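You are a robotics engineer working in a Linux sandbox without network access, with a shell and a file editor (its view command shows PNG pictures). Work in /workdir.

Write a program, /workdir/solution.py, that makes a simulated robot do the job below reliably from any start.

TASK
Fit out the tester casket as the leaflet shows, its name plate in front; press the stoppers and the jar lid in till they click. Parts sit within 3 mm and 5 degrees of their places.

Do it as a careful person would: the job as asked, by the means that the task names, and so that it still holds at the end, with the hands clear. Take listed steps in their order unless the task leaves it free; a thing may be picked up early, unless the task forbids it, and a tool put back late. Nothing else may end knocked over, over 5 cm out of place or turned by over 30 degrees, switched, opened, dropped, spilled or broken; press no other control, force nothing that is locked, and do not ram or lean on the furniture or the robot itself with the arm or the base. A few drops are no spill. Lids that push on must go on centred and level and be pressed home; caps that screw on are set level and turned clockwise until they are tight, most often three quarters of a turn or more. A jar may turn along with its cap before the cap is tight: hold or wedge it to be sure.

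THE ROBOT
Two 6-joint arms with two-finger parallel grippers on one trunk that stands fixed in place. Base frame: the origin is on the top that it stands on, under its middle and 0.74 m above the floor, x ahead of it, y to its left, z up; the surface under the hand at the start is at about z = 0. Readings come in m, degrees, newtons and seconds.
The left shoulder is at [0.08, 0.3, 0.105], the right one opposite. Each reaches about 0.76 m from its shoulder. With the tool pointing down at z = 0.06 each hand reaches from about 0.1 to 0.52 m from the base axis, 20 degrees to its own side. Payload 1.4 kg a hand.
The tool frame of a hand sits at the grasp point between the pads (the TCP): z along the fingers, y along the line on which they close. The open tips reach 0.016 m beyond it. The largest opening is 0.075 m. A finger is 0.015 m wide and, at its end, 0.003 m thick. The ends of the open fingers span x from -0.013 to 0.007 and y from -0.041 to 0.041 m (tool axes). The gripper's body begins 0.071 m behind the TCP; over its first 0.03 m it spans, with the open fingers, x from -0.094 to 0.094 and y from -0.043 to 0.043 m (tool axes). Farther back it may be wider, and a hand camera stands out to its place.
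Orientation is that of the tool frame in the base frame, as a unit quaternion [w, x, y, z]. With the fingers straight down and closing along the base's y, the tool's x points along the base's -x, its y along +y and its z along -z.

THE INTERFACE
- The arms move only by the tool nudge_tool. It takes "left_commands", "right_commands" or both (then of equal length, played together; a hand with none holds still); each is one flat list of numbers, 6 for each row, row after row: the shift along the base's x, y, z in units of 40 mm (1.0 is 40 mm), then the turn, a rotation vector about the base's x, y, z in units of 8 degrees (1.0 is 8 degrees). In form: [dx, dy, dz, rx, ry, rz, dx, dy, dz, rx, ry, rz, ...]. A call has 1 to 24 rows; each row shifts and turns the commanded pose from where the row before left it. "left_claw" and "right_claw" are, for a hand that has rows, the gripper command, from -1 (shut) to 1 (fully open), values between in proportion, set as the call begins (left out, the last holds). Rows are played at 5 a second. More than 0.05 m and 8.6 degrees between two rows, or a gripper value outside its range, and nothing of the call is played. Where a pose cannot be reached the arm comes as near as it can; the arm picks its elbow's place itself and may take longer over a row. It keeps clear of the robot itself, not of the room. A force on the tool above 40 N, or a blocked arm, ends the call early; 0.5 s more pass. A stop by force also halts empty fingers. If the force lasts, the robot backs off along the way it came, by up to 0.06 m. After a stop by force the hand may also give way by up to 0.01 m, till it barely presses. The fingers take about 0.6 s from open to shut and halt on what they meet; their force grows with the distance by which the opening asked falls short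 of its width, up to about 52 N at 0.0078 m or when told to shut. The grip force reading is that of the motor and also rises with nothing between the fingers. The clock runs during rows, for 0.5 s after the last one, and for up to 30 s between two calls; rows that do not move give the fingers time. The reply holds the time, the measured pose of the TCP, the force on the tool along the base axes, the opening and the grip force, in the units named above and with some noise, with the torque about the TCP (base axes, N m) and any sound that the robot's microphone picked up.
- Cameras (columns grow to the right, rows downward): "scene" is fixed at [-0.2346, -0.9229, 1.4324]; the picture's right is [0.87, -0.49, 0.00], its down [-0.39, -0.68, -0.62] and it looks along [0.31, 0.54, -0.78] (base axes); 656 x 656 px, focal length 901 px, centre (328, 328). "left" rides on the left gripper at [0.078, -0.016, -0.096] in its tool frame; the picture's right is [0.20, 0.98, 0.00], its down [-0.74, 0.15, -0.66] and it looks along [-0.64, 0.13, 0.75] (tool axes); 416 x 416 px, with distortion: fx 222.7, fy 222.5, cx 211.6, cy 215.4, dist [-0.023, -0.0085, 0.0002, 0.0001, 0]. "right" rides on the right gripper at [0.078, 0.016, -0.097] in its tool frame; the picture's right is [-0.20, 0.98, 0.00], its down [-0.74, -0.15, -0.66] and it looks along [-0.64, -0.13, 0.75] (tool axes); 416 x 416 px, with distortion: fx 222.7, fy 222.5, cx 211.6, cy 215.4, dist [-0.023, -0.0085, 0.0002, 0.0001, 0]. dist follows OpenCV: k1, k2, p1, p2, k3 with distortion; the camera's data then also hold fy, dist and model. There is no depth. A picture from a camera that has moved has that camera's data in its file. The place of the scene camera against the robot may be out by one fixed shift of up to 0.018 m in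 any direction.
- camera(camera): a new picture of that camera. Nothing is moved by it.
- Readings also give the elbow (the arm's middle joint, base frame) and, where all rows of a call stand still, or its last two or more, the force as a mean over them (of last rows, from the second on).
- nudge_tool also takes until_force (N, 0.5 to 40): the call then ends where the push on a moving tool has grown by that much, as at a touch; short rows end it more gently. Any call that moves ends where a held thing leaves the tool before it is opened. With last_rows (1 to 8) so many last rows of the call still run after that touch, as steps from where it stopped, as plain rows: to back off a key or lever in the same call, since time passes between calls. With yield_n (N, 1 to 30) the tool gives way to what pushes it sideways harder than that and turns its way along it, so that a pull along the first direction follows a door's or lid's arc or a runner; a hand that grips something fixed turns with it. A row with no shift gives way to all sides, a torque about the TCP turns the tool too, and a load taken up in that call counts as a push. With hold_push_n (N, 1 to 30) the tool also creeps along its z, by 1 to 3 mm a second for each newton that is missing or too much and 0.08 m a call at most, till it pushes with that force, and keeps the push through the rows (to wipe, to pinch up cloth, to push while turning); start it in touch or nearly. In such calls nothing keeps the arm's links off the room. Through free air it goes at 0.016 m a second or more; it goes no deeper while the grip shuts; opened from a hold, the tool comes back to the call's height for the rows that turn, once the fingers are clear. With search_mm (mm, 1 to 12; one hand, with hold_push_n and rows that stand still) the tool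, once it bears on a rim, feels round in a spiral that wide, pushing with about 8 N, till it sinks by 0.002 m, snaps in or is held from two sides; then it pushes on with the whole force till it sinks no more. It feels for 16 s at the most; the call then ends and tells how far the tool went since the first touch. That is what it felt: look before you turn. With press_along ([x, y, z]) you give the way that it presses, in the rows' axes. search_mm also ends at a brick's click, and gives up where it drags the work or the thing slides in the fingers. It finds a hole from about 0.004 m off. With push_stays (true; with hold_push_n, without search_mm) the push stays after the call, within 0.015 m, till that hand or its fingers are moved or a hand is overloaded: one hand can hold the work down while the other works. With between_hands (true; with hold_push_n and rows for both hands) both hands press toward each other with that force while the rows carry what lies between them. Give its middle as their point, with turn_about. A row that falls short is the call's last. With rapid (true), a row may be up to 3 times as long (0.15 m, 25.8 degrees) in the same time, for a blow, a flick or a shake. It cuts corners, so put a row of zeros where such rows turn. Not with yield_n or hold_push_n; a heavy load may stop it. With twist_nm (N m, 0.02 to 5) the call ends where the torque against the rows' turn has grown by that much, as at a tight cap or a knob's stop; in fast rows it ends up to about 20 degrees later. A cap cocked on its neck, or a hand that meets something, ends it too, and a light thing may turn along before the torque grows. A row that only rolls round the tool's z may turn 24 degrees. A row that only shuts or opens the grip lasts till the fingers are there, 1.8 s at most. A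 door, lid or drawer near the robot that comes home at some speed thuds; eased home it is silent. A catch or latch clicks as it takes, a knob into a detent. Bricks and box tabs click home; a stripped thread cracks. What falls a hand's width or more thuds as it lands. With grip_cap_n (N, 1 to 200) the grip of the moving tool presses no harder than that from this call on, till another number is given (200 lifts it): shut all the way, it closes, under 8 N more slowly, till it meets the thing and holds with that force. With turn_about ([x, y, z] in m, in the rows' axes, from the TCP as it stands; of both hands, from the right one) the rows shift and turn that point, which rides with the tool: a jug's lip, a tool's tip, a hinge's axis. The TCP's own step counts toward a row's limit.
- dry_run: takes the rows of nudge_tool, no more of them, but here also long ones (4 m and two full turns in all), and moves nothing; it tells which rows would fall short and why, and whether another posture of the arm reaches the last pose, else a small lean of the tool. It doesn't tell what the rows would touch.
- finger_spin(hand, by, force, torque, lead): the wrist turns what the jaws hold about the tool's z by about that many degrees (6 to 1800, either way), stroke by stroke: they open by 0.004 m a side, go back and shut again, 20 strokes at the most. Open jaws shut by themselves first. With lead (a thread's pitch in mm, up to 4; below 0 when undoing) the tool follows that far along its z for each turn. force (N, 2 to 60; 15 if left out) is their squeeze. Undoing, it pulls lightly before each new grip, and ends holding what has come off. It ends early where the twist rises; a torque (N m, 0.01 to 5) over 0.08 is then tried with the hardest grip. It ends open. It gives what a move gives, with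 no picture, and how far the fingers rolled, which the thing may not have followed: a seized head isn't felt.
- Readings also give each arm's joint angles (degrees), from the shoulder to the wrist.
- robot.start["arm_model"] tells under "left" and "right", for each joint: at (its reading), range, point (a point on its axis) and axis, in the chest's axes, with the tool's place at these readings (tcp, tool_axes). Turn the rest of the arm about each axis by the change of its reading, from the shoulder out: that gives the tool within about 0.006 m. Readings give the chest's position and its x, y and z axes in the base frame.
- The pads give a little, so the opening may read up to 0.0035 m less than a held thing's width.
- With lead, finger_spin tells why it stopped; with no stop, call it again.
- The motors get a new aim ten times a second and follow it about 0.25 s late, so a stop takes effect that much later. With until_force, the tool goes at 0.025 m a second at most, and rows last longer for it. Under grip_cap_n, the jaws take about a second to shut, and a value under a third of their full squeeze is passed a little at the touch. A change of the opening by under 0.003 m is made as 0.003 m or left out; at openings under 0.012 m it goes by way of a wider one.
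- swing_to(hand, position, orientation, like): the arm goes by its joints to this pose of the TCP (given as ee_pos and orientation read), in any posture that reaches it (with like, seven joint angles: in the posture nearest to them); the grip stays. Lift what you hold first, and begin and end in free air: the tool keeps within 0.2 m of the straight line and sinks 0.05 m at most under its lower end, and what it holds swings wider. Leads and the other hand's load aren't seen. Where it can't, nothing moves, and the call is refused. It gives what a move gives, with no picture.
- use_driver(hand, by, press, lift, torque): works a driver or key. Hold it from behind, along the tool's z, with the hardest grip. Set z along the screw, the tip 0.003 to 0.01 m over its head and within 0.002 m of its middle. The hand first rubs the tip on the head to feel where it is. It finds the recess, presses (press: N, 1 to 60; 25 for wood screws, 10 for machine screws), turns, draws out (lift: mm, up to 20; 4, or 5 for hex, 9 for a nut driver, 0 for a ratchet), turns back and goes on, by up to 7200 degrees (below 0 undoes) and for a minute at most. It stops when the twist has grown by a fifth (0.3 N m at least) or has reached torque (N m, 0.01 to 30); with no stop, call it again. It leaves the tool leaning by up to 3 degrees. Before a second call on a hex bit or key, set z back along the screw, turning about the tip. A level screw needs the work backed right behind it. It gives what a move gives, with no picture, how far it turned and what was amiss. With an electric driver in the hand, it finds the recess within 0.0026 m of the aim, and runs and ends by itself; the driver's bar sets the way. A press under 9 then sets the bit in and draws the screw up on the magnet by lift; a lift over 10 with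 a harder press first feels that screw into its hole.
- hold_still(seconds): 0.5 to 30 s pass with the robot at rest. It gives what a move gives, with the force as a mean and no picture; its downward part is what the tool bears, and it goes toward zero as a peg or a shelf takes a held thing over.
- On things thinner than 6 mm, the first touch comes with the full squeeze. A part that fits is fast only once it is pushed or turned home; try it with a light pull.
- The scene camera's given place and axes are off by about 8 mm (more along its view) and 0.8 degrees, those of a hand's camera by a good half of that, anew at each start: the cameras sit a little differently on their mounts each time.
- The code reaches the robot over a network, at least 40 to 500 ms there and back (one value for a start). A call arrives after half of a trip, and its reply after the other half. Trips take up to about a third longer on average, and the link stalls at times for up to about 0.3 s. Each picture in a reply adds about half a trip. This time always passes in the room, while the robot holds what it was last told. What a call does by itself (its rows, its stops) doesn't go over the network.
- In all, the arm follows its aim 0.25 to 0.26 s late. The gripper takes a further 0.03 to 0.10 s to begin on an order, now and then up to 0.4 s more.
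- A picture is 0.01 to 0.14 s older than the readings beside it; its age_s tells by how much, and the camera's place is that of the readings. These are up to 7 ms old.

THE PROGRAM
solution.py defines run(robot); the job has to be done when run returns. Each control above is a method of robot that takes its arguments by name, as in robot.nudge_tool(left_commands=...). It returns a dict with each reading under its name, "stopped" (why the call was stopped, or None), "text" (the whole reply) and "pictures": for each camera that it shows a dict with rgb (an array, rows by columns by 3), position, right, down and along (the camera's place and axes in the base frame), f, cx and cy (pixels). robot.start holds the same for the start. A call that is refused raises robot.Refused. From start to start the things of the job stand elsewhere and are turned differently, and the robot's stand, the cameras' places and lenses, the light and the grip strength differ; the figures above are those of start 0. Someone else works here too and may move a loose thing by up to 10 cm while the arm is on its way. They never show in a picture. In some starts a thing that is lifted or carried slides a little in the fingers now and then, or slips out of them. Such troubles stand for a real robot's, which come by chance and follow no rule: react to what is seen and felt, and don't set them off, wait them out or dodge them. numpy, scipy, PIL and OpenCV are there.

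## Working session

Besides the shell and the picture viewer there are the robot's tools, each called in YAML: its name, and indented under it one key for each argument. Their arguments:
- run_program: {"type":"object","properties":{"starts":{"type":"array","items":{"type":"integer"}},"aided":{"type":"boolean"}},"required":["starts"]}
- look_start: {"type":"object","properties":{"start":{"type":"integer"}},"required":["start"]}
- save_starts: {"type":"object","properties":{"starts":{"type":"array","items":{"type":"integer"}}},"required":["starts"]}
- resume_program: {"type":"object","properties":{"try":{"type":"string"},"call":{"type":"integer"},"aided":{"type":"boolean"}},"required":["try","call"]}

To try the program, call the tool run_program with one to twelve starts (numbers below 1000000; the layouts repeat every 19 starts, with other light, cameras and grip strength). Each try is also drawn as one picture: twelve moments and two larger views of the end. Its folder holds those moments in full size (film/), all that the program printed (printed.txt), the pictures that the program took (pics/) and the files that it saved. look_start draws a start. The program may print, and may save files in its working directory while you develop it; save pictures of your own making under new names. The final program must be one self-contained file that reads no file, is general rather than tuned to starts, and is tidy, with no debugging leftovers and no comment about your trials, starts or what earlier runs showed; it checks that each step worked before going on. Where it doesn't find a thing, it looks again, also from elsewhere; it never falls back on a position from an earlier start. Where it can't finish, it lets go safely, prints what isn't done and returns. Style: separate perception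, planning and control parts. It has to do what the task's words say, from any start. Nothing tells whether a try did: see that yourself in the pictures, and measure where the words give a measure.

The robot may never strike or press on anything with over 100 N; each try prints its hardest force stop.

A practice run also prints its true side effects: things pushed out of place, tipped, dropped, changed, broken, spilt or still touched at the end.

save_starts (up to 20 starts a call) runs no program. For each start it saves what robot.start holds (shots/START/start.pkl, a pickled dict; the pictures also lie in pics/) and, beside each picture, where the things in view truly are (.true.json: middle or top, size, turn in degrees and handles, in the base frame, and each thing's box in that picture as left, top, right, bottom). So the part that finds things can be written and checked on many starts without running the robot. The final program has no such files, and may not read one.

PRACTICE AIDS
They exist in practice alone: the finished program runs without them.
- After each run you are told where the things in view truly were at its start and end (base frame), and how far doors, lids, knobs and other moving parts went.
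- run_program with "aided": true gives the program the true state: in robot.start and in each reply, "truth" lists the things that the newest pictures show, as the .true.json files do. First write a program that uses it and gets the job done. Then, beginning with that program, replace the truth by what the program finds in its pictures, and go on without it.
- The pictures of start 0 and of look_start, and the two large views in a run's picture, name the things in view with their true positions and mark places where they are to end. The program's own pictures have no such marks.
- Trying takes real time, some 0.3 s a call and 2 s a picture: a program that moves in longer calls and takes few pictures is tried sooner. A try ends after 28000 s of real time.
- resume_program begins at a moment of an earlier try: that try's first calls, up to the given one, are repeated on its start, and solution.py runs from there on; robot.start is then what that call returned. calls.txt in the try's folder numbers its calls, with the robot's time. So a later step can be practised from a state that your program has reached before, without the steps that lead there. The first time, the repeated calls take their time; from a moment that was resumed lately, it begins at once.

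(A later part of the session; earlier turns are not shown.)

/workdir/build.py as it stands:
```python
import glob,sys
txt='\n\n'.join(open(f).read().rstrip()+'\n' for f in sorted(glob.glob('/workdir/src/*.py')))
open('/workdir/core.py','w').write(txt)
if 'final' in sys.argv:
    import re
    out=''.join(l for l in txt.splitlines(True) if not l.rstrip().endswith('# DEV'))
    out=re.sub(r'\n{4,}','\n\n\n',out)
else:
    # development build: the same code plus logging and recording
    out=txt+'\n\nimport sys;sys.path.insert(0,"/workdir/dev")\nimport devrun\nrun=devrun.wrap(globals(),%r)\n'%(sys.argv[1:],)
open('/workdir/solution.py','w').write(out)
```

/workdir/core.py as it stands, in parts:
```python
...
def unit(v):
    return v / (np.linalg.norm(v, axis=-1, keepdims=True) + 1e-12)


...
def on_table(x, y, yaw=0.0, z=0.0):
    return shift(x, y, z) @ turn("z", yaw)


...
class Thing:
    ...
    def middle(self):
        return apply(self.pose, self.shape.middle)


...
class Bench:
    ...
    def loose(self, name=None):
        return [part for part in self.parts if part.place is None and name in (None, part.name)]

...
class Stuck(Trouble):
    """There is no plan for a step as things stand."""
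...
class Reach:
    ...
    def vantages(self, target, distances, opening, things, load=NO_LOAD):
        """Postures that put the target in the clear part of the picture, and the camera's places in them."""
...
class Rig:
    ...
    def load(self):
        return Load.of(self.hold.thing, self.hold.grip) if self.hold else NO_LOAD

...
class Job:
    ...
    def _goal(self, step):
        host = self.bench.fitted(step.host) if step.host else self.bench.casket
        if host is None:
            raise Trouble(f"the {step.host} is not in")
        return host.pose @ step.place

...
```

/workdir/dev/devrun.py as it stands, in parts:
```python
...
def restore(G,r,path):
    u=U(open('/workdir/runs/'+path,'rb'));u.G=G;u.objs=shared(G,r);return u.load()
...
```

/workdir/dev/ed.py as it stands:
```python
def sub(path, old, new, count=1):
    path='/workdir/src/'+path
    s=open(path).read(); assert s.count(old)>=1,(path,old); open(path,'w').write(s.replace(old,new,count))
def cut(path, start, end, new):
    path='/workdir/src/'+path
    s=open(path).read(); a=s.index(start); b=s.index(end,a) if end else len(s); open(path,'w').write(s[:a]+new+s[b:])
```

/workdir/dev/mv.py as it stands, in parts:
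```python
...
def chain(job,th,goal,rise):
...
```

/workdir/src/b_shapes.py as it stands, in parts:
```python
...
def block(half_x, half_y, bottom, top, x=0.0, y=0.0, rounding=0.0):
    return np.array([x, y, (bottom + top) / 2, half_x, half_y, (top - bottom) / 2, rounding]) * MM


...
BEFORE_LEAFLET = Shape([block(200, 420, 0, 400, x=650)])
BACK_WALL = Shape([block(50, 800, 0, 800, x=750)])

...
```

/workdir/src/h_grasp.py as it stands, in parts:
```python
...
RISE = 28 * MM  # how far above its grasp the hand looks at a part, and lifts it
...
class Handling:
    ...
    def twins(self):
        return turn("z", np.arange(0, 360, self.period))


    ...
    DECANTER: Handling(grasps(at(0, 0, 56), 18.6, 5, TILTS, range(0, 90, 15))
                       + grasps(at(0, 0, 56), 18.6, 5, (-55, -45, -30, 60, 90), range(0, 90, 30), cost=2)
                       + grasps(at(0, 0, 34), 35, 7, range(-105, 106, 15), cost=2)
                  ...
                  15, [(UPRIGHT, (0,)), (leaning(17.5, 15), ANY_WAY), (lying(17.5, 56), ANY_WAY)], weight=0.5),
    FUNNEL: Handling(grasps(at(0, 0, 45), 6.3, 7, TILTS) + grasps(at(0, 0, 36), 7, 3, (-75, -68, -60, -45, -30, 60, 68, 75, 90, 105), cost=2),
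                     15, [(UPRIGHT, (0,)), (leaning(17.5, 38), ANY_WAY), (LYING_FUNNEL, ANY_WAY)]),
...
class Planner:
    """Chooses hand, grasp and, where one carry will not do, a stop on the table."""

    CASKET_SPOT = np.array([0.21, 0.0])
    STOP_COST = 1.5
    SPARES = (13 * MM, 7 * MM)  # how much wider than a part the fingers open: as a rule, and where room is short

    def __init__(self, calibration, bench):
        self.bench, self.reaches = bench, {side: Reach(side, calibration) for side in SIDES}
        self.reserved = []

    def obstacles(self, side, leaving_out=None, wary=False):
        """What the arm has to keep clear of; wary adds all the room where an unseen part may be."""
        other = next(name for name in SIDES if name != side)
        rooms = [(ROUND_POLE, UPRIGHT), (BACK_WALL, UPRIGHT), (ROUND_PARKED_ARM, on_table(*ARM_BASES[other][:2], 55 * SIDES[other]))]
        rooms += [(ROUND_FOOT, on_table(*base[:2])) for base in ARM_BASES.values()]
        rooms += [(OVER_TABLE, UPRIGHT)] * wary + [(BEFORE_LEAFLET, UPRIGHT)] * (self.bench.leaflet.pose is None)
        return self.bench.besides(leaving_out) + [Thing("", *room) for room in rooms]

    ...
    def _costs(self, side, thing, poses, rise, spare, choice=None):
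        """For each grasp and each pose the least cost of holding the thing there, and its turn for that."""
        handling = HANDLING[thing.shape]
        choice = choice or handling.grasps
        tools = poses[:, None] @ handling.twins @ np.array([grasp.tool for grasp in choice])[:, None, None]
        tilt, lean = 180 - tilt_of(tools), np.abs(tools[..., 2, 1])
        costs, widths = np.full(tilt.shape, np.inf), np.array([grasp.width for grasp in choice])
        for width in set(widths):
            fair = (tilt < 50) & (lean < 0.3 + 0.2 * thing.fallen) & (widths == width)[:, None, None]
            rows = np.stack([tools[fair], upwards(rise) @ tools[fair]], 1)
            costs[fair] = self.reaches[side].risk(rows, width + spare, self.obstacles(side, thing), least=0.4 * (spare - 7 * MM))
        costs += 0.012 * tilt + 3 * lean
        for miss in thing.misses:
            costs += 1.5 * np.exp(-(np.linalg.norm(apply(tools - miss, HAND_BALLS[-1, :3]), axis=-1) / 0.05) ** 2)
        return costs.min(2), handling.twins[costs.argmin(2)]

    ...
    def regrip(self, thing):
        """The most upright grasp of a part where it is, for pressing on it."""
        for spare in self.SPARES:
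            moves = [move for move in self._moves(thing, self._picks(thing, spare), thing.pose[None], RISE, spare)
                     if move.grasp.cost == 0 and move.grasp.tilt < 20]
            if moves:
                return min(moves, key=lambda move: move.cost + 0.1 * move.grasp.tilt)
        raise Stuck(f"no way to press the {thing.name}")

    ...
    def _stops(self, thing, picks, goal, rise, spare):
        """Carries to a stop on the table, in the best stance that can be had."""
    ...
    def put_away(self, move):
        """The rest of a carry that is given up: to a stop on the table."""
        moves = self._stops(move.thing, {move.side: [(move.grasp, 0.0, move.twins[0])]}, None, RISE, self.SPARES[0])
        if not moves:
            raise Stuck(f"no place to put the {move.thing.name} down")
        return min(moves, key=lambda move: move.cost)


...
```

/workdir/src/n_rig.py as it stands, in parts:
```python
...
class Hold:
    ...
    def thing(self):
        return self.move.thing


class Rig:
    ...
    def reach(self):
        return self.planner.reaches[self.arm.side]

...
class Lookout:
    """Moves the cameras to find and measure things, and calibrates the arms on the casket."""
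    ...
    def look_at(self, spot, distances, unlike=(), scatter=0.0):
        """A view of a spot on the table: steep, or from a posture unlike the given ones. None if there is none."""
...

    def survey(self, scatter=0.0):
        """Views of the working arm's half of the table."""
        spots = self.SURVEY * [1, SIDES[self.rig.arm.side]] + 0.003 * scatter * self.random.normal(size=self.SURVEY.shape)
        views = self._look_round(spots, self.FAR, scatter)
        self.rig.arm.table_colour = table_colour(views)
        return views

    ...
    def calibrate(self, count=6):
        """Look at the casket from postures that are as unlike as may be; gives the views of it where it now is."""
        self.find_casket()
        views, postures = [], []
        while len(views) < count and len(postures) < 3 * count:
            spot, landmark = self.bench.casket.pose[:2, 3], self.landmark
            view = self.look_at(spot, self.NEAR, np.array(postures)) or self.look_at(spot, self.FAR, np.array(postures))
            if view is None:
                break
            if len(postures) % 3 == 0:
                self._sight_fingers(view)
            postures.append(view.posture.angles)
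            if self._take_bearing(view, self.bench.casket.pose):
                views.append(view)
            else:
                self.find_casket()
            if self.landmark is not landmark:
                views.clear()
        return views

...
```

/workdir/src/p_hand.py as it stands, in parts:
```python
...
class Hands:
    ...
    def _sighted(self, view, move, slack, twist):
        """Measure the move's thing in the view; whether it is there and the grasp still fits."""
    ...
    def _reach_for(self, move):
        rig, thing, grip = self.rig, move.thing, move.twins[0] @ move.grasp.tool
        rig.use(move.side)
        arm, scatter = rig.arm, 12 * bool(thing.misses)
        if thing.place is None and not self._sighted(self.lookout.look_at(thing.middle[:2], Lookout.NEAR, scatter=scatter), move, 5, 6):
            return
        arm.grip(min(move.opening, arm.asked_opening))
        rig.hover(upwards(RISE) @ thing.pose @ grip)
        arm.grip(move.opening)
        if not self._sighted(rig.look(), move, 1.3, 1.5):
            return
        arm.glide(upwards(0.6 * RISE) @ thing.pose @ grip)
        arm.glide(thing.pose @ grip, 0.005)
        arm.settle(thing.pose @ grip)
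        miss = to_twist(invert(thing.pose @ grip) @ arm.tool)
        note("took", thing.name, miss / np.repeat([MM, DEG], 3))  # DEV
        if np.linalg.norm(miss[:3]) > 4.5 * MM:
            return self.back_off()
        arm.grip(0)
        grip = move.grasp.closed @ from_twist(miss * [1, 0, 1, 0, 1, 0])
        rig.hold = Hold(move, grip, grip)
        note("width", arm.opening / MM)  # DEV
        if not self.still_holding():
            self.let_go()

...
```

```bash
cd /workdir; export OMP_NUM_THREADS=1 OPENBLAS_NUM_THREADS=1; cat > /tmp/e3.py <<'EOF'
import sys;sys.path.insert(0,'/workdir/dev')
from ed import sub
sub('h_grasp.py','''            fair = (tilt < 50) & (lean''','''            fair = (tilt < self.STEEPEST[spare]) & (lean''')
sub('h_grasp.py','''and where room is short
''','''and where room is short
    STEEPEST = dict(zip(SPARES, (50, 63)))  # how far the hand may tilt then
''')
sub('h_grasp.py','''(-55, -45, -30, 60, 90), range(0, 90, 30)''','''(-55, -45, -30, 52, 60, 90), range(0, 90, 30)''')
sub('h_grasp.py','''(-75, -68, -60, -45, -30, 60, 68, 75, 90, 105)''','''(-75, -68, -60, -45, -30, 52, 60, 68, 75, 90, 105)''')
sub('b_shapes.py','block(50, 800, 0, 800, x=750)','block(50, 800, 0, 800, x=760)')
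EOF
python3 /tmp/e3.py; python3 build.py; cat > /tmp/t.py <<'EOF'
import sys,pickle;sys.path[:0]=['/workdir','/workdir/dev']
import numpy as np,devrun,core as C,mv
bad=pickle.load(open('/tmp/mv0.pkl','rb'))+pickle.load(open('/tmp/mv1.pkl','rb'))
bad+=[('028_start138',402,'red decanter',C.on_table(x,y,111)) for x,y in ((.672,.538),(.69,.52),(.66,.56),(.685,.58))]
for run,call,name,pose in bad:
    job,_=devrun.restore(vars(C),mv.R(),'%s/state%04d.pkl'%(run,call));step=next(s for s in C.STEPS if str(s)==name);th=job.bench.loose(step.part)[0];th.pose=pose
    print(run,name,pose[:2,3].round(3),mv.chain(job,th,job._goal(step),step.mouth+.02))
EOF
python3 /tmp/t.py; grep -n "^107[0-9] \|^108[0-9] \|^109[0-9] " runs/028_start135/log.txt | grep -v " find \| fallen " | cut -c1-200 | head -20
```

```text
028_start139 funnel [0.67  0.162] ['42/G']
028_start139 funnel [0.676 0.198] ['42/G']
028_start139 funnel [0.688 0.174] ['52/0', '0/G']
025_start105 lid of the jar [0.13  0.276] ['STUCK']
025_start104 red decanter [0.647 0.311] ['STUCK']
025_start104 red decanter [0.63  0.314] ['120/90', '44/0', '0/G']
025_start108 jar [0.613 0.136] ['59/0', '0/G']
028_start138 red decanter [0.672 0.538] ['52/0', '0/G']
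028_start138 red decanter [0.69 0.52] ['59/0', '0/G']
028_start138 red decanter [0.66 0.56] ['45/0', '0/G']
028_start138 red decanter [0.685 0.58 ] ['59/0', '0/G']
614:1070 press 15 [-0.9 -1.0 1.1] [-1.1 -0.5 16.6] 
615:1072 pressed [0.601 0.110 -0.012]
616:1076 measure casket 0.85 0.50 260 [-0.630 -0.593 -0.260] [0.029 -0.000 0.111] |T [0.208 0.007 0.021] -90 0
617:1076 measure stopper 0.78 0.86 50 [1.0 -2.4 -0.5] [-0.060 0.164 -0.000] |T [0.187 0.071 0.079] 13 0;[0.227 -0.015 0.079] -106 0
618:1076 in stopper of the green decanter [2.3 1.0 -0.5]
619:1076 STEP stopper of the red decanter (t 1776 cpu 124)
620:1076 LOST stopper [0.306 -0.462 0.009]
629:1089 FOUND stopper [0.322 -0.451 0.009] [0.618 0.786 0.000] False |T [0.187 0.071 0.079] 13 0;[0.227 -0.015 0.079] -106 0
630:1089 TROUBLE no way to carry the stopper
631:1094 measure casket 0.87 0.50 194 [0.043 0.708 -0.266] [-0.039 -0.070 -0.164] |T [0.208 0.007 0.021] -90 0
632:1094 measure funnel 0.78 0.81 92 [-0.030 -0.037 -0.031] [-0.032 -0.022 -0.000] |T [0.186 -0.056 0.038] -5 0
633:1094 measure jar 0.81 0.96 125 [-0.070 -0.133 0.086] [-0.050 -0.091 0.001] |T [0.228 -0.056 0.038] 123 0
634:1094 measure red decanter 0.66 0.79 98 [0.157 -0.124 0.088] [-0.0 -0.0 1.5] |T [0.228 0.071 0.042] -1 0
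635:1094 measure stopper 0.85 0.88 33 [-1.4 0.3 -0.1] [0.143 -0.051 -0.003] |T [0.187 0.071 0.079] 13 0;[0.227 -0.015 0.079] -106 0
636:1094 measure stopper 0.88 0.66 33 [-0.9 0.4 1.0] [0.284 -0.129 -0.001] |T [0.187 0.071 0.079] 13 0;[0.227 -0.015 0.079] -106 0
637:1094 measure stopper 0.80 0.78 50 [1.4 -1.0 -0.4] [-0.069 -0.166 0.006] |T [0.187 0.071 0.079] 13 0;[0.227 -0.015 0.079] -106 0
638:1094 measure stopper 0.78 0.90 51 [1.3 -1.8 0.7] [-0.165 0.135 -0.003] |T [0.187 0.071 0.079] 13 0;[0.227 -0.015 0.079] -106 0
639:1094 measure stopper 0.63 0.70 51 [0.7 0.8 1.2] [-0.027 -0.126 -0.003] |T [0.187 0.071 0.079] 13 0;[0.227 -0.015 0.079] -106 0
640:1096 measure casket 0.87 0.50 237 [-1.2 -1.4 0.0] [-0.215 -0.056 0.251] |T [0.208 0.007 0.021] -90 0
641:1096 measure stopper 0.76 0.93 50 [-1.0 0.6 -1.3] [0.158 0.118 -0.000] |T [0.187 0.071 0.079] 13 0;[0.227 -0.015 0.079] -106 0
```

```bash
cd /workdir; export OMP_NUM_THREADS=1 OPENBLAS_NUM_THREADS=1; cat > /tmp/e4.py <<'EOF'
import sys;sys.path.insert(0,'/workdir/dev')
from ed import sub
sub('h_grasp.py','''        moves = self._stops(move.thing, {move.side: [(move.grasp, 0.0, move.twins[0])]}, None, RISE, self.SPARES[0])
        if not moves:
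            raise Stuck(f"no place to put the {move.thing.name} down")
        return min(moves, key=lambda move: move.cost)
''','''        for spare in self.SPARES:
            moves = self._stops(move.thing, {move.side: [(move.grasp, 0.0, move.twins[0])]}, None, RISE, spare)
            if moves:
                return min(moves, key=lambda move: move.cost)
        raise Stuck(f"no place to put the {move.thing.name} down")
''')
sub('p_hand.py','''        if thing.place is None and not self._sighted(self.lookout.look_at(thing.middle[:2], Lookout.NEAR, scatter=scatter), move, 5, 6):
            return
''','''        if thing.place is None and not self._sighted(self.lookout.look_closely(thing.middle[:2], scatter=scatter), move, 5, 6):
            return
''')
sub('n_rig.py','''    def survey(self, scatter=0.0):''','''    def look_closely(self, spot, unlike=(), scatter=0.0):
        return self.look_at(spot, self.NEAR, unlike, scatter) or self.look_at(spot, self.FAR, unlike, scatter)

    def survey(self, scatter=0.0):''')
sub('n_rig.py','''            view = self.look_at(spot, self.NEAR, np.array(postures)) or self.look_at(spot, self.FAR, np.array(postures))
''','''            view = self.look_closely(spot, np.array(postures))
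''')
EOF
python3 /tmp/e4.py; python3 build.py; cat > /tmp/t.py <<'EOF'
import sys,pickle;sys.path[:0]=['/workdir','/workdir/dev']
import numpy as np,devrun,core as C,mv
job,_=devrun.restore(vars(C),mv.R(),'028_start138/state0402.pkl');th=job.bench.loose('red decanter')[0];th.pose=C.on_table(.672,.538,111)
rig=job.rig;rig.arm=rig.arms['left']
for d in (C.Lookout.NEAR,C.Lookout.FAR):
    a,e=rig.reach.vantages(np.r_[.672,.538,.025],d,.075,rig.obstacles(True));print(len(a),np.sort(np.degrees(np.arccos(C.unit(e-[.672,.538,.025])[:,2])))[:3])
EOF
python3 /tmp/t.py
```

```text
3 [59.89956073 61.60870036 62.44426939]
100 [32.84812788 32.84812788 34.14903789]
```

run_program:
  starts: [138,140,141,142,143,144,145,146,147,148]
  aided: true

```text
start 138: the program ran to its end; ended at 1904 s after 1147 calls; force stops 0; side effects: none; picture: runs/029_start138/film.png
truly, at the start (base frame, m): tester casket middle [0.406, 0.095, 0.021], turned 2.0 degrees; long divider middle [0.504, -0.123, 0.022], turned -92.0 degrees; short divider middle [0.458, -0.07, 0.022], turned -92.0 degrees; short divider middle [0.454, -0.174, 0.022], turned -92.0 degrees; short divider middle [0.408, -0.12, 0.022], turned -92.0 degrees; red decanter middle [0.596, 0.489, 0.032], turned 110.0 degrees; blue decanter middle [0.375, 0.454, 0.032], turned 127.0 degrees; purple decanter middle [0.165, 0.397, 0.032], turned -24.0 degrees; yellow decanter middle [0.333, 0.219, 0.032], turned 34.0 degrees; white decanter middle [0.293, 0.487, 0.032], turned -112.0 degrees; oudh jar middle [0.301, 0.318, 0.028], turned 74.0 degrees; copper funnel middle [0.413, 0.297, 0.028], turned 83.0 degrees; decanter stopper middle [0.378, -0.266, 0.009], turned 85.0 degrees; decanter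 stopper middle [0.494, 0.183, 0.009], turned -113.0 degrees; decanter stopper middle [0.287, -0.291, 0.009], turned -2.0 degrees; decanter stopper middle [0.213, -0.043, 0.009], turned 160.0 degrees
truly, at the end (base frame, m): tester casket middle [0.207, -0.003, 0.021], turned -90.0 degrees; long divider middle [0.207, -0.003, 0.025], turned -90.0 degrees; short divider middle [0.207, -0.003, 0.025], turned 180.0 degrees; short divider middle [0.206, -0.045, 0.025], turned 180.0 degrees; short divider middle [0.207, 0.038, 0.025], turned 180.0 degrees; red decanter middle [0.227, 0.061, 0.042], turned 0.0 degrees; green decanter middle [0.229, 0.017, 0.042], turned 180.0 degrees; blue decanter middle [0.227, -0.023, 0.042], turned 89.0 degrees; purple decanter middle [0.186, 0.059, 0.042], turned 179.0 degrees; yellow decanter middle [0.185, 0.018, 0.042], turned 180.0 degrees; white decanter middle [0.184, -0.025, 0.042], turned 90.0 degrees; oudh jar middle [0.227, -0.068, 0.038], turned -102.0 degrees; copper funnel middle [0.185, -0.065, 0.038], turned 176.0 degrees; decanter stopper middle [0.186, 0.059, 0.079], turned 102.0 degrees; decanter stopper middle [0.184, -0.025, 0.079], turned -102.0 degrees; decanter stopper middle [0.227, -0.023, 0.079], turned -62.0 degrees
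Done: the casket is fitted out, and the stoppers and the lid have clicked.
calls 1147 t 1904 cpu 102

start 140: the program ran to its end; ended at 1969 s after 1126 calls; force stops 0; side effects: none; picture: runs/029_start140/film.png
truly, at the start (base frame, m): tester casket middle [0.34, -0.002, 0.021], turned -91.0 degrees; long divider middle [0.468, -0.289, 0.022], turned -95.0 degrees; short divider middle [0.424, -0.233, 0.022], turned -95.0 degrees; short divider middle [0.416, -0.337, 0.022], turned -95.0 degrees; short divider middle [0.372, -0.281, 0.022], turned -95.0 degrees; red decanter middle [0.197, -0.089, 0.032], turned 41.0 degrees; green decanter middle [0.232, -0.205, 0.032], turned 162.0 degrees; blue decanter middle [0.453, 0.003, 0.032], turned -175.0 degrees; purple decanter middle [0.385, 0.184, 0.032], turned 161.0 degrees; yellow decanter middle [0.282, 0.266, 0.032], turned 140.0 degrees; white decanter middle [0.494, 0.236, 0.032], turned 47.0 degrees; oudh jar middle [0.243, 0.133, 0.028], turned -97.0 degrees; copper funnel middle [0.452, 0.38, 0.028], turned 117.0 degrees; decanter stopper middle [0.474, -0.126, 0.009], turned -86.0 degrees; decanter stopper middle [0.229, -0.032, 0.009], turned 133.0 degrees; decanter stopper middle [0.527, -0.356, 0.009], turned 84.0 degrees
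truly, at the end (base frame, m): tester casket middle [0.208, 0.0, 0.021], turned -90.0 degrees; long divider middle [0.208, 0.0, 0.025], turned 90.0 degrees; short divider middle [0.208, 0.042, 0.025], turned 180.0 degrees; short divider middle [0.208, -0.042, 0.025], turned -180.0 degrees; short divider middle [0.208, 0.0, 0.025], turned 180.0 degrees; red decanter middle [0.228, 0.062, 0.042], turned 91.0 degrees; green decanter middle [0.228, 0.022, 0.042], turned -180.0 degrees; blue decanter middle [0.229, -0.021, 0.042], turned -90.0 degrees; purple decanter middle [0.187, 0.064, 0.042], turned 90.0 degrees; yellow decanter middle [0.188, 0.022, 0.042], turned 90.0 degrees; white decanter middle [0.187, -0.02, 0.042], turned 0.0 degrees; oudh jar middle [0.228, -0.062, 0.038], turned -54.0 degrees; copper funnel middle [0.186, -0.063, 0.038], turned 55.0 degrees; decanter stopper middle [0.229, -0.021, 0.079], turned -74.0 degrees; decanter stopper middle [0.228, 0.022, 0.079], turned 17.0 degrees; decanter stopper middle [0.228, 0.062, 0.079], turned 44.0 degrees
Done: the casket is fitted out, and the stoppers and the lid have clicked.
calls 1126 t 1969 cpu 99

start 141: the program ran to its end; ended at 2100 s after 1070 calls; force stops 0; side effects: none; picture: runs/029_start141/film.png
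truly, at the start (base frame, m): tester casket middle [0.417, 0.043, 0.021], turned 75.0 degrees; long divider middle [0.477, -0.18, 0.022], turned -78.0 degrees; short divider middle [0.419, -0.139, 0.022], turned -78.0 degrees; short divider middle [0.441, -0.241, 0.022], turned -78.0 degrees; short divider middle [0.383, -0.2, 0.022], turned -78.0 degrees; red decanter middle [0.189, 0.338, 0.032], turned -12.0 degrees; green decanter middle [0.274, 0.048, 0.032], turned -153.0 degrees; blue decanter middle [0.31, 0.277, 0.032], turned -143.0 degrees; yellow decanter middle [0.208, 0.215, 0.032], turned -90.0 degrees; white decanter middle [0.38, 0.503, 0.032], turned -166.0 degrees; oudh jar middle [0.425, 0.312, 0.028], turned 38.0 degrees; copper funnel middle [0.585, 0.282, 0.028], turned 167.0 degrees; decanter stopper middle [0.19, -0.215, 0.009], turned 88.0 degrees; decanter stopper middle [0.247, -0.401, 0.009], turned -60.0 degrees; decanter stopper middle [0.214, 0.088, 0.009], turned -26.0 degrees; decanter stopper middle [0.239, -0.301, 0.009], turned 58.0 degrees
truly, at the end (base frame, m): tester casket middle [0.214, -0.006, 0.021], turned -90.0 degrees; long divider middle [0.213, -0.006, 0.025], turned 90.0 degrees; short divider middle [0.213, -0.048, 0.025], turned -180.0 degrees; short divider middle [0.213, -0.006, 0.025], turned -180.0 degrees; short divider middle [0.214, 0.036, 0.025], turned -180.0 degrees; red decanter middle [0.235, 0.057, 0.042], turned -1.0 degrees; green decanter middle [0.234, 0.013, 0.042], turned -89.0 degrees; blue decanter middle [0.234, -0.027, 0.042], turned 90.0 degrees; purple decanter middle [0.191, 0.057, 0.042], turned 90.0 degrees; yellow decanter middle [0.192, 0.016, 0.042], turned -90.0 degrees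; white decanter middle [0.191, -0.027, 0.042], turned 90.0 degrees; oudh jar middle [0.234, -0.068, 0.038], turned -22.0 degrees; copper funnel middle [0.191, -0.067, 0.038], turned 129.0 degrees; decanter stopper middle [0.234, -0.027, 0.079], turned -62.0 degrees; decanter stopper middle [0.191, -0.027, 0.079], turned -61.0 degrees; decanter stopper middle [0.235, 0.057, 0.079], turned 16.0 degrees
Done: the casket is fitted out, and the stoppers and the lid have clicked.
597 LOST stopper [0.218 -0.187 0.009]
609 FOUND stopper [0.227 -0.170 0.009] [0.5 0.8 0.0] False |T [0.191 -0.027 0.079] -61 2
616 LOST stopper [0.217 -0.187 0.009]
calls 1070 t 2100 cpu 162

start 142: the program ran to its end; ended at 2034 s after 858 calls; force stops 0; side effects: none; picture: runs/029_start142/film.png
truly, at the start (base frame, m): tester casket middle [0.334, -0.026, 0.021], turned 3.0 degrees; long divider middle [0.473, -0.21, 0.022], turned -90.0 degrees; short divider middle [0.425, -0.158, 0.022], turned -90.0 degrees; short divider middle [0.425, -0.262, 0.022], turned -90.0 degrees; short divider middle [0.377, -0.21, 0.022], turned -90.0 degrees; red decanter middle [0.618, 0.376, 0.032], turned 97.0 degrees; green decanter middle [0.389, 0.183, 0.032], turned -61.0 degrees; blue decanter middle [0.155, 0.359, 0.032], turned -10.0 degrees; purple decanter middle [0.195, 0.213, 0.032], turned -14.0 degrees; yellow decanter middle [0.503, 0.277, 0.032], turned 171.0 degrees; white decanter middle [0.436, 0.442, 0.032], turned -167.0 degrees; oudh jar middle [0.314, 0.248, 0.028], turned -18.0 degrees; copper funnel middle [0.361, 0.089, 0.028], turned -20.0 degrees; decanter stopper middle [0.503, 0.016, 0.009], turned 86.0 degrees; decanter stopper middle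 [0.24, 0.103, 0.009], turned -36.0 degrees; decanter stopper middle [0.195, 0.047, 0.009], turned -28.0 degrees
truly, at the end (base frame, m): tester casket middle [0.208, 0.009, 0.021], turned -90.0 degrees; long divider middle [0.208, 0.01, 0.025], turned 90.0 degrees; short divider middle [0.425, -0.158, 0.022], turned -90.0 degrees; short divider middle [0.425, -0.262, 0.022], turned -90.0 degrees; short divider middle [0.377, -0.21, 0.022], turned -90.0 degrees; red decanter middle [0.618, 0.376, 0.032], turned 97.0 degrees; green decanter middle [0.389, 0.183, 0.032], turned -61.0 degrees; blue decanter middle [0.155, 0.359, 0.032], turned -10.0 degrees; purple decanter middle [0.195, 0.213, 0.032], turned -14.0 degrees; yellow decanter middle [0.503, 0.277, 0.032], turned 171.0 degrees; white decanter middle [0.436, 0.442, 0.032], turned -167.0 degrees; oudh jar middle [0.314, 0.248, 0.028], turned -18.0 degrees; copper funnel middle [0.361, 0.089, 0.028], turned -20.0 degrees; decanter stopper middle [0.503, 0.016, 0.009], turned 86.0 degrees; decanter stopper middle [0.219, 0.146, 0.009], turned -70.0 degrees; decanter stopper middle [0.284, 0.169, 0.009], turned 10.0 degrees
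Stopped: no way to carry the long divider. Not done: long divider, short divider, short divider, short divider, funnel, jar, blue decanter, green decanter, red decanter, white decanter, yellow decanter, purple decanter, stopper of the white decanter, stopper of the yellow decanter, stopper of the purple decanter, stopper of the blue decanter, stopper of the green decanter, stopper of the red decanter, lid of the jar.
203 LOST long divider [0.209 0.010 0.010]
233 FOUND long divider [0.205 -0.182 0.035] [0.9 0.4 0.1] True |T [0.208 0.010 0.025] 90 0
233 TROUBLE the long divider is not where it was put
calls 858 t 2034 cpu 549

start 143: the program ran to its end; ended at 1916 s after 1087 calls; force stops 0; side effects: none; picture: runs/029_start143/film.png
truly, at the start (base frame, m): tester casket middle [0.355, -0.035, 0.021], turned -83.0 degrees; long divider middle [0.474, -0.301, 0.022], turned -75.0 degrees; short divider middle [0.414, -0.263, 0.022], turned -75.0 degrees; short divider middle [0.441, -0.363, 0.022], turned -75.0 degrees; short divider middle [0.381, -0.325, 0.022], turned -75.0 degrees; red decanter middle [0.507, -0.082, 0.032], turned 71.0 degrees; green decanter middle [0.411, 0.185, 0.032], turned -121.0 degrees; blue decanter middle [0.468, 0.078, 0.032], turned -174.0 degrees; purple decanter middle [0.091, 0.114, 0.032], turned -81.0 degrees; yellow decanter middle [0.334, 0.146, 0.032], turned 96.0 degrees; white decanter middle [0.489, -0.003, 0.032], turned 37.0 degrees; oudh jar middle [0.464, 0.395, 0.028], turned -93.0 degrees; copper funnel middle [0.533, 0.289, 0.028], turned 173.0 degrees; decanter stopper middle [0.24, -0.273, 0.009], turned 143.0 degrees; decanter stopper middle [0.278, -0.494, 0.009], turned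 59.0 degrees; decanter stopper middle [0.291, -0.53, 0.009], turned 150.0 degrees
truly, at the end (base frame, m): tester casket middle [0.208, 0.0, 0.021], turned -90.0 degrees; long divider middle [0.207, 0.0, 0.025], turned -90.0 degrees; short divider middle [0.207, -0.042, 0.025], turned -180.0 degrees; short divider middle [0.207, 0.0, 0.025], turned 1.0 degrees; short divider middle [0.207, 0.042, 0.025], turned 0.0 degrees; red decanter middle [0.227, 0.063, 0.042], turned 180.0 degrees; green decanter middle [0.228, 0.021, 0.042], turned -90.0 degrees; blue decanter middle [0.227, -0.02, 0.042], turned 91.0 degrees; purple decanter middle [0.187, 0.062, 0.042], turned -178.0 degrees; yellow decanter middle [0.186, 0.022, 0.042], turned 0.0 degrees; white decanter middle [0.186, -0.023, 0.042], turned 0.0 degrees; oudh jar middle [0.23, -0.062, 0.038], turned -163.0 degrees; copper funnel middle [0.187, -0.062, 0.038], turned -111.0 degrees; decanter stopper middle [0.186, 0.022, 0.079], turned 62.0 degrees; decanter stopper middle [0.228, -0.02, 0.079], turned -15.0 degrees; decanter stopper middle [0.186, -0.023, 0.079], turned -105.0 degrees
Done: the casket is fitted out, and the stoppers and the lid have clicked.
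257 LOST funnel [0.530 0.290 0.000]
267 FOUND funnel [0.533 0.290 0.028] [0.0 0.0 1.0] False |T [0.533 0.289 0.028] 173 0
calls 1087 t 1916 cpu 120

start 144: the program ran to its end; ended at 2176 s after 1180 calls; force stops 0; side effects: none; picture: runs/029_start144/film.png
truly, at the start (base frame, m): tester casket middle [0.256, -0.05, 0.021], turned -149.0 degrees; long divider middle [0.467, -0.282, 0.022], turned -97.0 degrees; short divider middle [0.426, -0.224, 0.022], turned -97.0 degrees; short divider middle [0.413, -0.328, 0.022], turned -97.0 degrees; short divider middle [0.372, -0.27, 0.022], turned -97.0 degrees; red decanter middle [0.514, 0.281, 0.032], turned 135.0 degrees; green decanter middle [0.213, 0.364, 0.032], turned -45.0 degrees; blue decanter middle [0.064, 0.07, 0.032], turned -144.0 degrees; purple decanter middle [0.398, 0.195, 0.032], turned -78.0 degrees; yellow decanter middle [0.439, 0.373, 0.032], turned -33.0 degrees; white decanter middle [0.444, -0.001, 0.032], turned -106.0 degrees; oudh jar middle [0.204, 0.12, 0.028], turned 102.0 degrees; copper funnel middle [0.168, 0.253, 0.028], turned 8.0 degrees; decanter stopper middle [0.486, -0.438, 0.009], turned 159.0 degrees; decanter stopper middle [0.541, -0.368, 0.009], turned -112.0 degrees; decanter stopper middle [0.255, -0.476, 0.009], turned -179.0 degrees
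truly, at the end (base frame, m): tester casket middle [0.206, -0.013, 0.021], turned -90.0 degrees; long divider middle [0.206, -0.013, 0.025], turned 90.0 degrees; short divider middle [0.206, -0.055, 0.025], turned -180.0 degrees; short divider middle [0.206, -0.013, 0.025], turned 0.0 degrees; short divider middle [0.206, 0.029, 0.025], turned -180.0 degrees; red decanter middle [0.226, 0.051, 0.042], turned 0.0 degrees; green decanter middle [0.226, 0.01, 0.042], turned -90.0 degrees; blue decanter middle [0.226, -0.034, 0.042], turned -92.0 degrees; purple decanter middle [0.184, 0.051, 0.042], turned 90.0 degrees; yellow decanter middle [0.185, 0.008, 0.042], turned -90.0 degrees; white decanter middle [0.185, -0.034, 0.042], turned -90.0 degrees; oudh jar middle [0.226, -0.074, 0.038], turned 144.0 degrees; copper funnel middle [0.185, -0.075, 0.038], turned 18.0 degrees; decanter stopper middle [0.184, 0.051, 0.079], turned 63.0 degrees; decanter stopper middle [0.185, -0.034, 0.079], turned -15.0 degrees; decanter stopper middle [0.226, -0.034, 0.079], turned -75.0 degrees
Done: the casket is fitted out, and the stoppers and the lid have clicked.
411 TROUBLE the red decanter did not go in
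434 TROUBLE the red decanter did not go in
457 TROUBLE the red decanter did not go in
calls 1180 t 2176 cpu 106

start 145: the program ran to its end; ended at 1966 s after 1131 calls; force stops 0; side effects: none; picture: runs/029_start145/film.png
truly, at the start (base frame, m): tester casket middle [0.422, -0.003, 0.021], turned -141.0 degrees; long divider middle [0.455, -0.354, 0.022], turned -94.0 degrees; short divider middle [0.411, -0.299, 0.022], turned -94.0 degrees; short divider middle [0.403, -0.402, 0.022], turned -94.0 degrees; short divider middle [0.359, -0.347, 0.022], turned -94.0 degrees; red decanter middle [0.271, 0.018, 0.032], turned -28.0 degrees; green decanter middle [0.566, 0.183, 0.032], turned 126.0 degrees; blue decanter middle [0.182, 0.255, 0.032], turned 59.0 degrees; purple decanter middle [0.393, 0.289, 0.032], turned 92.0 degrees; yellow decanter middle [0.136, -0.008, 0.032], turned 1.0 degrees; white decanter middle [0.327, 0.138, 0.032], turned -81.0 degrees; oudh jar middle [0.199, -0.022, 0.028], turned -148.0 degrees; copper funnel middle [0.362, 0.198, 0.028], turned -80.0 degrees; decanter stopper middle [0.187, -0.243, 0.009], turned -43.0 degrees; decanter stopper middle [0.506, -0.155, 0.009], turned -123.0 degrees; decanter stopper middle [0.27, -0.539, 0.009], turned -167.0 degrees
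truly, at the end (base frame, m): tester casket middle [0.221, -0.002, 0.021], turned -91.0 degrees; long divider middle [0.221, -0.002, 0.025], turned -91.0 degrees; short divider middle [0.221, -0.002, 0.025], turned 179.0 degrees; short divider middle [0.22, -0.044, 0.025], turned -1.0 degrees; short divider middle [0.222, 0.04, 0.025], turned -1.0 degrees; red decanter middle [0.242, 0.061, 0.042], turned -91.0 degrees; green decanter middle [0.243, 0.018, 0.042], turned 87.0 degrees; blue decanter middle [0.241, -0.022, 0.042], turned -92.0 degrees; purple decanter middle [0.2, 0.062, 0.042], turned -1.0 degrees; yellow decanter middle [0.2, 0.018, 0.042], turned 89.0 degrees; white decanter middle [0.2, -0.022, 0.042], turned 179.0 degrees; oudh jar middle [0.241, -0.067, 0.038], turned 9.0 degrees; copper funnel middle [0.2, -0.066, 0.038], turned 27.0 degrees; decanter stopper middle [0.242, 0.061, 0.079], turned -137.0 degrees; decanter stopper middle [0.241, -0.022, 0.079], turned -87.0 degrees; decanter stopper middle [0.243, 0.018, 0.079], turned 30.0 degrees
Done: the casket is fitted out, and the stoppers and the lid have clicked.
calls 1131 t 1966 cpu 124

start 146: the program ran to its end; ended at 2100 s after 1092 calls; force stops 0; side effects: none; picture: runs/029_start146/film.png
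truly, at the start (base frame, m): tester casket middle [0.256, -0.136, 0.021], turned -30.0 degrees; long divider middle [0.432, -0.356, 0.022], turned -92.0 degrees; short divider middle [0.386, -0.302, 0.022], turned -92.0 degrees; short divider middle [0.382, -0.406, 0.022], turned -92.0 degrees; short divider middle [0.336, -0.352, 0.022], turned -92.0 degrees; red decanter middle [0.539, 0.269, 0.032], turned 110.0 degrees; green decanter middle [0.403, 0.032, 0.032], turned -42.0 degrees; blue decanter middle [0.161, 0.085, 0.032], turned 122.0 degrees; purple decanter middle [0.178, 0.153, 0.032], turned 110.0 degrees; yellow decanter middle [0.33, 0.045, 0.032], turned 37.0 degrees; white decanter middle [0.275, 0.137, 0.032], turned -98.0 degrees; oudh jar middle [0.523, 0.169, 0.028], turned 49.0 degrees; copper funnel middle [0.338, 0.219, 0.028], turned -3.0 degrees; decanter stopper middle [0.175, -0.319, 0.009], turned -21.0 degrees; decanter stopper middle [0.492, -0.36, 0.009], turned -56.0 degrees; decanter stopper middle [0.233, -0.518, 0.009], turned -174.0 degrees
truly, at the end (base frame, m): tester casket middle [0.209, 0.001, 0.021], turned -90.0 degrees; long divider middle [0.209, 0.002, 0.025], turned -90.0 degrees; short divider middle [0.209, 0.044, 0.025], turned -180.0 degrees; short divider middle [0.209, -0.04, 0.025], turned 0.0 degrees; short divider middle [0.209, 0.002, 0.025], turned 0.0 degrees; red decanter middle [0.23, 0.064, 0.042], turned 0.0 degrees; green decanter middle [0.23, 0.024, 0.042], turned -90.0 degrees; blue decanter middle [0.229, -0.018, 0.042], turned 90.0 degrees; purple decanter middle [0.188, 0.064, 0.042], turned -180.0 degrees; yellow decanter middle [0.188, 0.023, 0.042], turned 3.0 degrees; white decanter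 middle [0.187, -0.019, 0.042], turned -180.0 degrees; oudh jar middle [0.229, -0.06, 0.038], turned 81.0 degrees; copper funnel middle [0.188, -0.061, 0.038], turned -68.0 degrees; decanter stopper middle [0.229, -0.018, 0.079], turned -72.0 degrees; decanter stopper middle [0.187, 0.064, 0.079], turned 76.0 degrees; decanter stopper middle [0.23, 0.064, 0.079], turned 76.0 degrees
Done: the casket is fitted out, and the stoppers and the lid have clicked.
calls 1092 t 2100 cpu 165

start 147: the program ran to its end; ended at 2215 s after 1097 calls; force stops 0; side effects: none; picture: runs/029_start147/film.png
truly, at the start (base frame, m): tester casket middle [0.3, 0.1, 0.021], turned -90.0 degrees; long divider middle [0.426, -0.184, 0.022], turned -88.0 degrees; short divider middle [0.376, -0.134, 0.022], turned -88.0 degrees; short divider middle [0.38, -0.238, 0.022], turned -88.0 degrees; short divider middle [0.33, -0.187, 0.022], turned -88.0 degrees; red decanter middle [0.239, 0.237, 0.032], turned -42.0 degrees; green decanter middle [0.493, 0.524, 0.032], turned -112.0 degrees; blue decanter middle [0.318, 0.549, 0.032], turned 119.0 degrees; purple decanter middle [0.431, 0.04, 0.032], turned -93.0 degrees; yellow decanter middle [0.236, 0.359, 0.032], turned -147.0 degrees; white decanter middle [0.123, 0.151, 0.032], turned 113.0 degrees; oudh jar middle [0.421, 0.149, 0.028], turned -142.0 degrees; copper funnel middle [0.158, 0.394, 0.028], turned -127.0 degrees; decanter stopper middle [0.183, -0.151, 0.009], turned 160.0 degrees; decanter stopper middle [0.136, -0.004, 0.009], turned 92.0 degrees; decanter stopper middle [0.223, 0.144, 0.009], turned 121.0 degrees
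truly, at the end (base frame, m): tester casket middle [0.217, 0.06, 0.021], turned -90.0 degrees; long divider middle [0.217, 0.06, 0.025], turned -90.0 degrees; short divider middle [0.217, 0.102, 0.025], turned 179.0 degrees; short divider middle [0.217, 0.059, 0.025], turned 180.0 degrees; short divider middle [0.216, 0.017, 0.025], turned 180.0 degrees; red decanter middle [0.238, 0.122, 0.042], turned -92.0 degrees; green decanter middle [0.239, 0.08, 0.042], turned 90.0 degrees; blue decanter middle [0.238, 0.038, 0.042], turned 89.0 degrees; purple decanter middle [0.195, 0.123, 0.042], turned -90.0 degrees; yellow decanter middle [0.195, 0.08, 0.042], turned 180.0 degrees; white decanter middle [0.195, 0.037, 0.042], turned -1.0 degrees; oudh jar middle [0.238, -0.003, 0.038], turned -24.0 degrees; copper funnel middle [0.195, -0.003, 0.038], turned 5.0 degrees; decanter stopper middle [0.195, 0.123, 0.079], turned -172.0 degrees; decanter stopper middle [0.195, 0.037, 0.079], turned -15.0 degrees; decanter stopper middle [0.238, 0.038, 0.079], turned -60.0 degrees
Done: the casket is fitted out, and the stoppers and the lid have clicked.
calls 1097 t 2215 cpu 107

start 148: the program ran to its end; ended at 1966 s after 1184 calls; force stops 0; side effects: none; picture: runs/029_start148/film.png
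truly, at the start (base frame, m): tester casket middle [0.322, -0.029, 0.021], turned 178.0 degrees; long divider middle [0.426, -0.223, 0.022], turned -95.0 degrees; short divider middle [0.383, -0.167, 0.022], turned -95.0 degrees; short divider middle [0.374, -0.271, 0.022], turned -95.0 degrees; short divider middle [0.331, -0.215, 0.022], turned -95.0 degrees; red decanter middle [0.236, 0.395, 0.032], turned 99.0 degrees; green decanter middle [0.423, 0.28, 0.032], turned -54.0 degrees; blue decanter middle [0.343, 0.287, 0.032], turned 16.0 degrees; purple decanter middle [0.078, 0.05, 0.032], turned 49.0 degrees; yellow decanter middle [0.325, 0.145, 0.032], turned -136.0 degrees; white decanter middle [0.433, 0.172, 0.032], turned -156.0 degrees; oudh jar middle [0.442, 0.086, 0.028], turned -171.0 degrees; copper funnel middle [0.48, 0.389, 0.028], turned 105.0 degrees; decanter stopper middle [0.159, 0.05, 0.009], turned -29.0 degrees; decanter stopper middle [0.156, -0.354, 0.009], turned -174.0 degrees; decanter stopper middle [0.285, -0.449, 0.009], turned 73.0 degrees
truly, at the end (base frame, m): tester casket middle [0.211, 0.001, 0.021], turned -90.0 degrees; long divider middle [0.211, 0.001, 0.025], turned -90.0 degrees; short divider middle [0.21, 0.043, 0.025], turned -180.0 degrees; short divider middle [0.211, -0.041, 0.025], turned -180.0 degrees; short divider middle [0.211, 0.001, 0.025], turned -180.0 degrees; red decanter middle [0.231, 0.064, 0.042], turned 90.0 degrees; green decanter middle [0.23, 0.021, 0.042], turned -180.0 degrees; blue decanter middle [0.233, -0.019, 0.042], turned -90.0 degrees; purple decanter middle [0.189, 0.063, 0.042], turned 88.0 degrees; yellow decanter middle [0.189, 0.023, 0.042], turned -180.0 degrees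; white decanter middle [0.19, -0.02, 0.042], turned -180.0 degrees; oudh jar middle [0.231, -0.062, 0.038], turned 142.0 degrees; copper funnel middle [0.189, -0.06, 0.038], turned 47.0 degrees; decanter stopper middle [0.189, 0.023, 0.079], turned 1.0 degrees; decanter stopper middle [0.189, 0.063, 0.079], turned 55.0 degrees; decanter stopper middle [0.233, -0.019, 0.079], turned -103.0 degrees
Done: the casket is fitted out, and the stoppers and the lid have clicked.
594 TROUBLE the purple decanter did not reach the floor
calls 1184 t 1966 cpu 117
```

```bash
cd /workdir; awk '$1>=185 && $1<=262' runs/029_start142/log.txt | grep -v " slot " | cut -c1-190 | head -50; echo; awk '$1>=250 && $1<=272' runs/029_start143/log.txt | grep -v " find " | cut -c1-170 | head -12
```

```text
196 measure casket 0.78 0.50 250 [0.267 -0.450 0.191] [0.031 0.046 -0.163] |T [0.208 0.009 0.021] -90 0
196 measure long divider 0.98 0.49 101 [0.405 -0.395 -0.397] [-0.063 0.093 0.008] |T [0.208 0.010 0.025] 90 0
199 measure casket 0.93 0.50 272 [-0.039 0.467 -0.540] [-0.089 0.172 0.249] |T [0.208 0.009 0.021] -90 0
199 measure long divider 0.81 0.34 145 [-0.005 0.291 -0.192] [0.096 -0.127 -0.181] |T [0.208 0.010 0.025] 90 0
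201 measure casket 0.90 0.50 284 [-0.7 -1.2 -0.1] [-0.039 -0.089 -0.011] |T [0.208 0.009 0.021] -90 0
201 measure long divider 0.97 0.12 141 [-0.193 0.032 -0.004] [0.017 -0.004 0.158] |T [0.208 0.010 0.025] 90 0
203 measure casket 0.91 0.50 331 [0.7 0.9 0.1] [-0.051 0.121 0.107] |T [0.208 0.009 0.021] -90 0
203 measure long divider 0.96 0.15 146 [0.097 0.170 0.338] [0.103 -0.018 -0.083] |T [0.208 0.010 0.025] 90 0
203 LOST long divider [0.209 0.010 0.010]
213 find long divider [0.473 -0.209] -90.10 0.30 0.00
213 fallen long divider 0.58 [0.203 -0.180 0.030] [-0.8 -0.4 0.4] 0.72
213 fallen long divider 0.55 [0.237 -0.209 0.078] [-1.0 0.2 -0.2] 0.46
213 fallen long divider 0.48 [0.398 -0.134 0.099] [-0.8 0.1 -0.6] 0.85
213 fallen long divider 0.40 [0.385 -0.162 0.083] [0.742 -0.658 -0.125] 0.49
213 fallen long divider 0.29 [0.367 -0.140 0.095] [0.8 0.1 0.6] 0.58
223 fallen long divider 0.31 [0.412 -0.173 0.041] [1.0 0.0 0.2] 0.43
233 fallen long divider 0.71 [0.237 -0.177 0.025] [-0.9 -0.4 -0.1] 0.55
233 fallen long divider 0.67 [0.218 -0.144 0.052] [-0.9 -0.4 -0.2] 0.51
233 fallen long divider 0.57 [0.205 -0.182 0.035] [0.9 0.4 0.1] 0.68
233 FOUND long divider [0.205 -0.182 0.035] [0.9 0.4 0.1] True |T [0.208 0.010 0.025] 90 0
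233 TROUBLE the long divider is not where it was put
235 STEP long divider (t 472 cpu 72)
235 LOST long divider [0.192 -0.189 0.033]
243 find long divider [0.473 -0.209] -90.10 0.30 0.00
243 fallen long divider 0.61 [0.261 -0.225 0.014] [-0.9 -0.4 -0.0] 0.52
243 fallen long divider 0.60 [0.215 -0.156 0.033] [-0.799 -0.363 -0.479] 0.40
243 fallen long divider 0.58 [0.224 -0.272 0.042] [-0.0 0.1 -1.0] 0.40
243 fallen long divider 0.57 [0.210 -0.231 0.027] [0.8 0.3 0.4] 0.64
243 fallen long divider 0.54 [0.206 -0.210 0.031] [0.8 0.4 -0.4] 0.46
253 fallen long divider 0.75 [0.246 -0.248 0.037] [-0.1 -0.1 -1.0] 0.38
253 fallen long divider 0.72 [0.195 -0.208 0.039] [0.5 0.3 -0.8] 0.25
253 fallen long divider 0.62 [0.240 -0.185 0.026] [-0.9 -0.4 -0.1] 0.53
253 FOUND long divider [0.240 -0.185 0.026] [-0.9 -0.4 -0.1] True |T [0.208 0.010 0.025] 90 0
253 TROUBLE no way to carry the long divider
255 STEP long divider (t 523 cpu 95)
255 LOST long divider [0.253 -0.179 0.027]

250 slot [0.2 -0.1 33.0 33.0 0.0] [0.4 0.3 31.4 31.4 0.4]
254 measure casket 0.85 0.50 303 [-0.434 -0.259 -0.453] [-0.030 -0.088 0.055] |T [0.208 0.000 0.021] -90 0
254 measure short divider 0.91 0.81 64 [0.001 -0.033 0.363] [0.084 0.009 -0.193]
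254 in short divider [0.001 -0.034 0.363]
254 STEP funnel (t 506 cpu 46)
254 plan funnel left 0.63 True tilt 15.00 0.00 [0.530 0.290] [0.186 -0.064]
257 measure funnel 0.50 0.82 82 [2.3 -0.2 0.4] [-0.032 0.047 -0.049] |T [0.533 0.289 0.028] 173 0
257 LOST funnel [0.530 0.290 0.000]
267 FOUND funnel [0.533 0.290 0.028] [0.0 0.0 1.0] False |T [0.533 0.289 0.028] 173 0
267 plan funnel left 0.69 True tilt 0.00 0.00 [0.533 0.290] [0.186 -0.064]
269 measure funnel 0.65 0.81 82 [0.009 -0.186 0.214] [-0.045 0.049 -0.005] |T [0.533 0.289 0.028] 173 0
```

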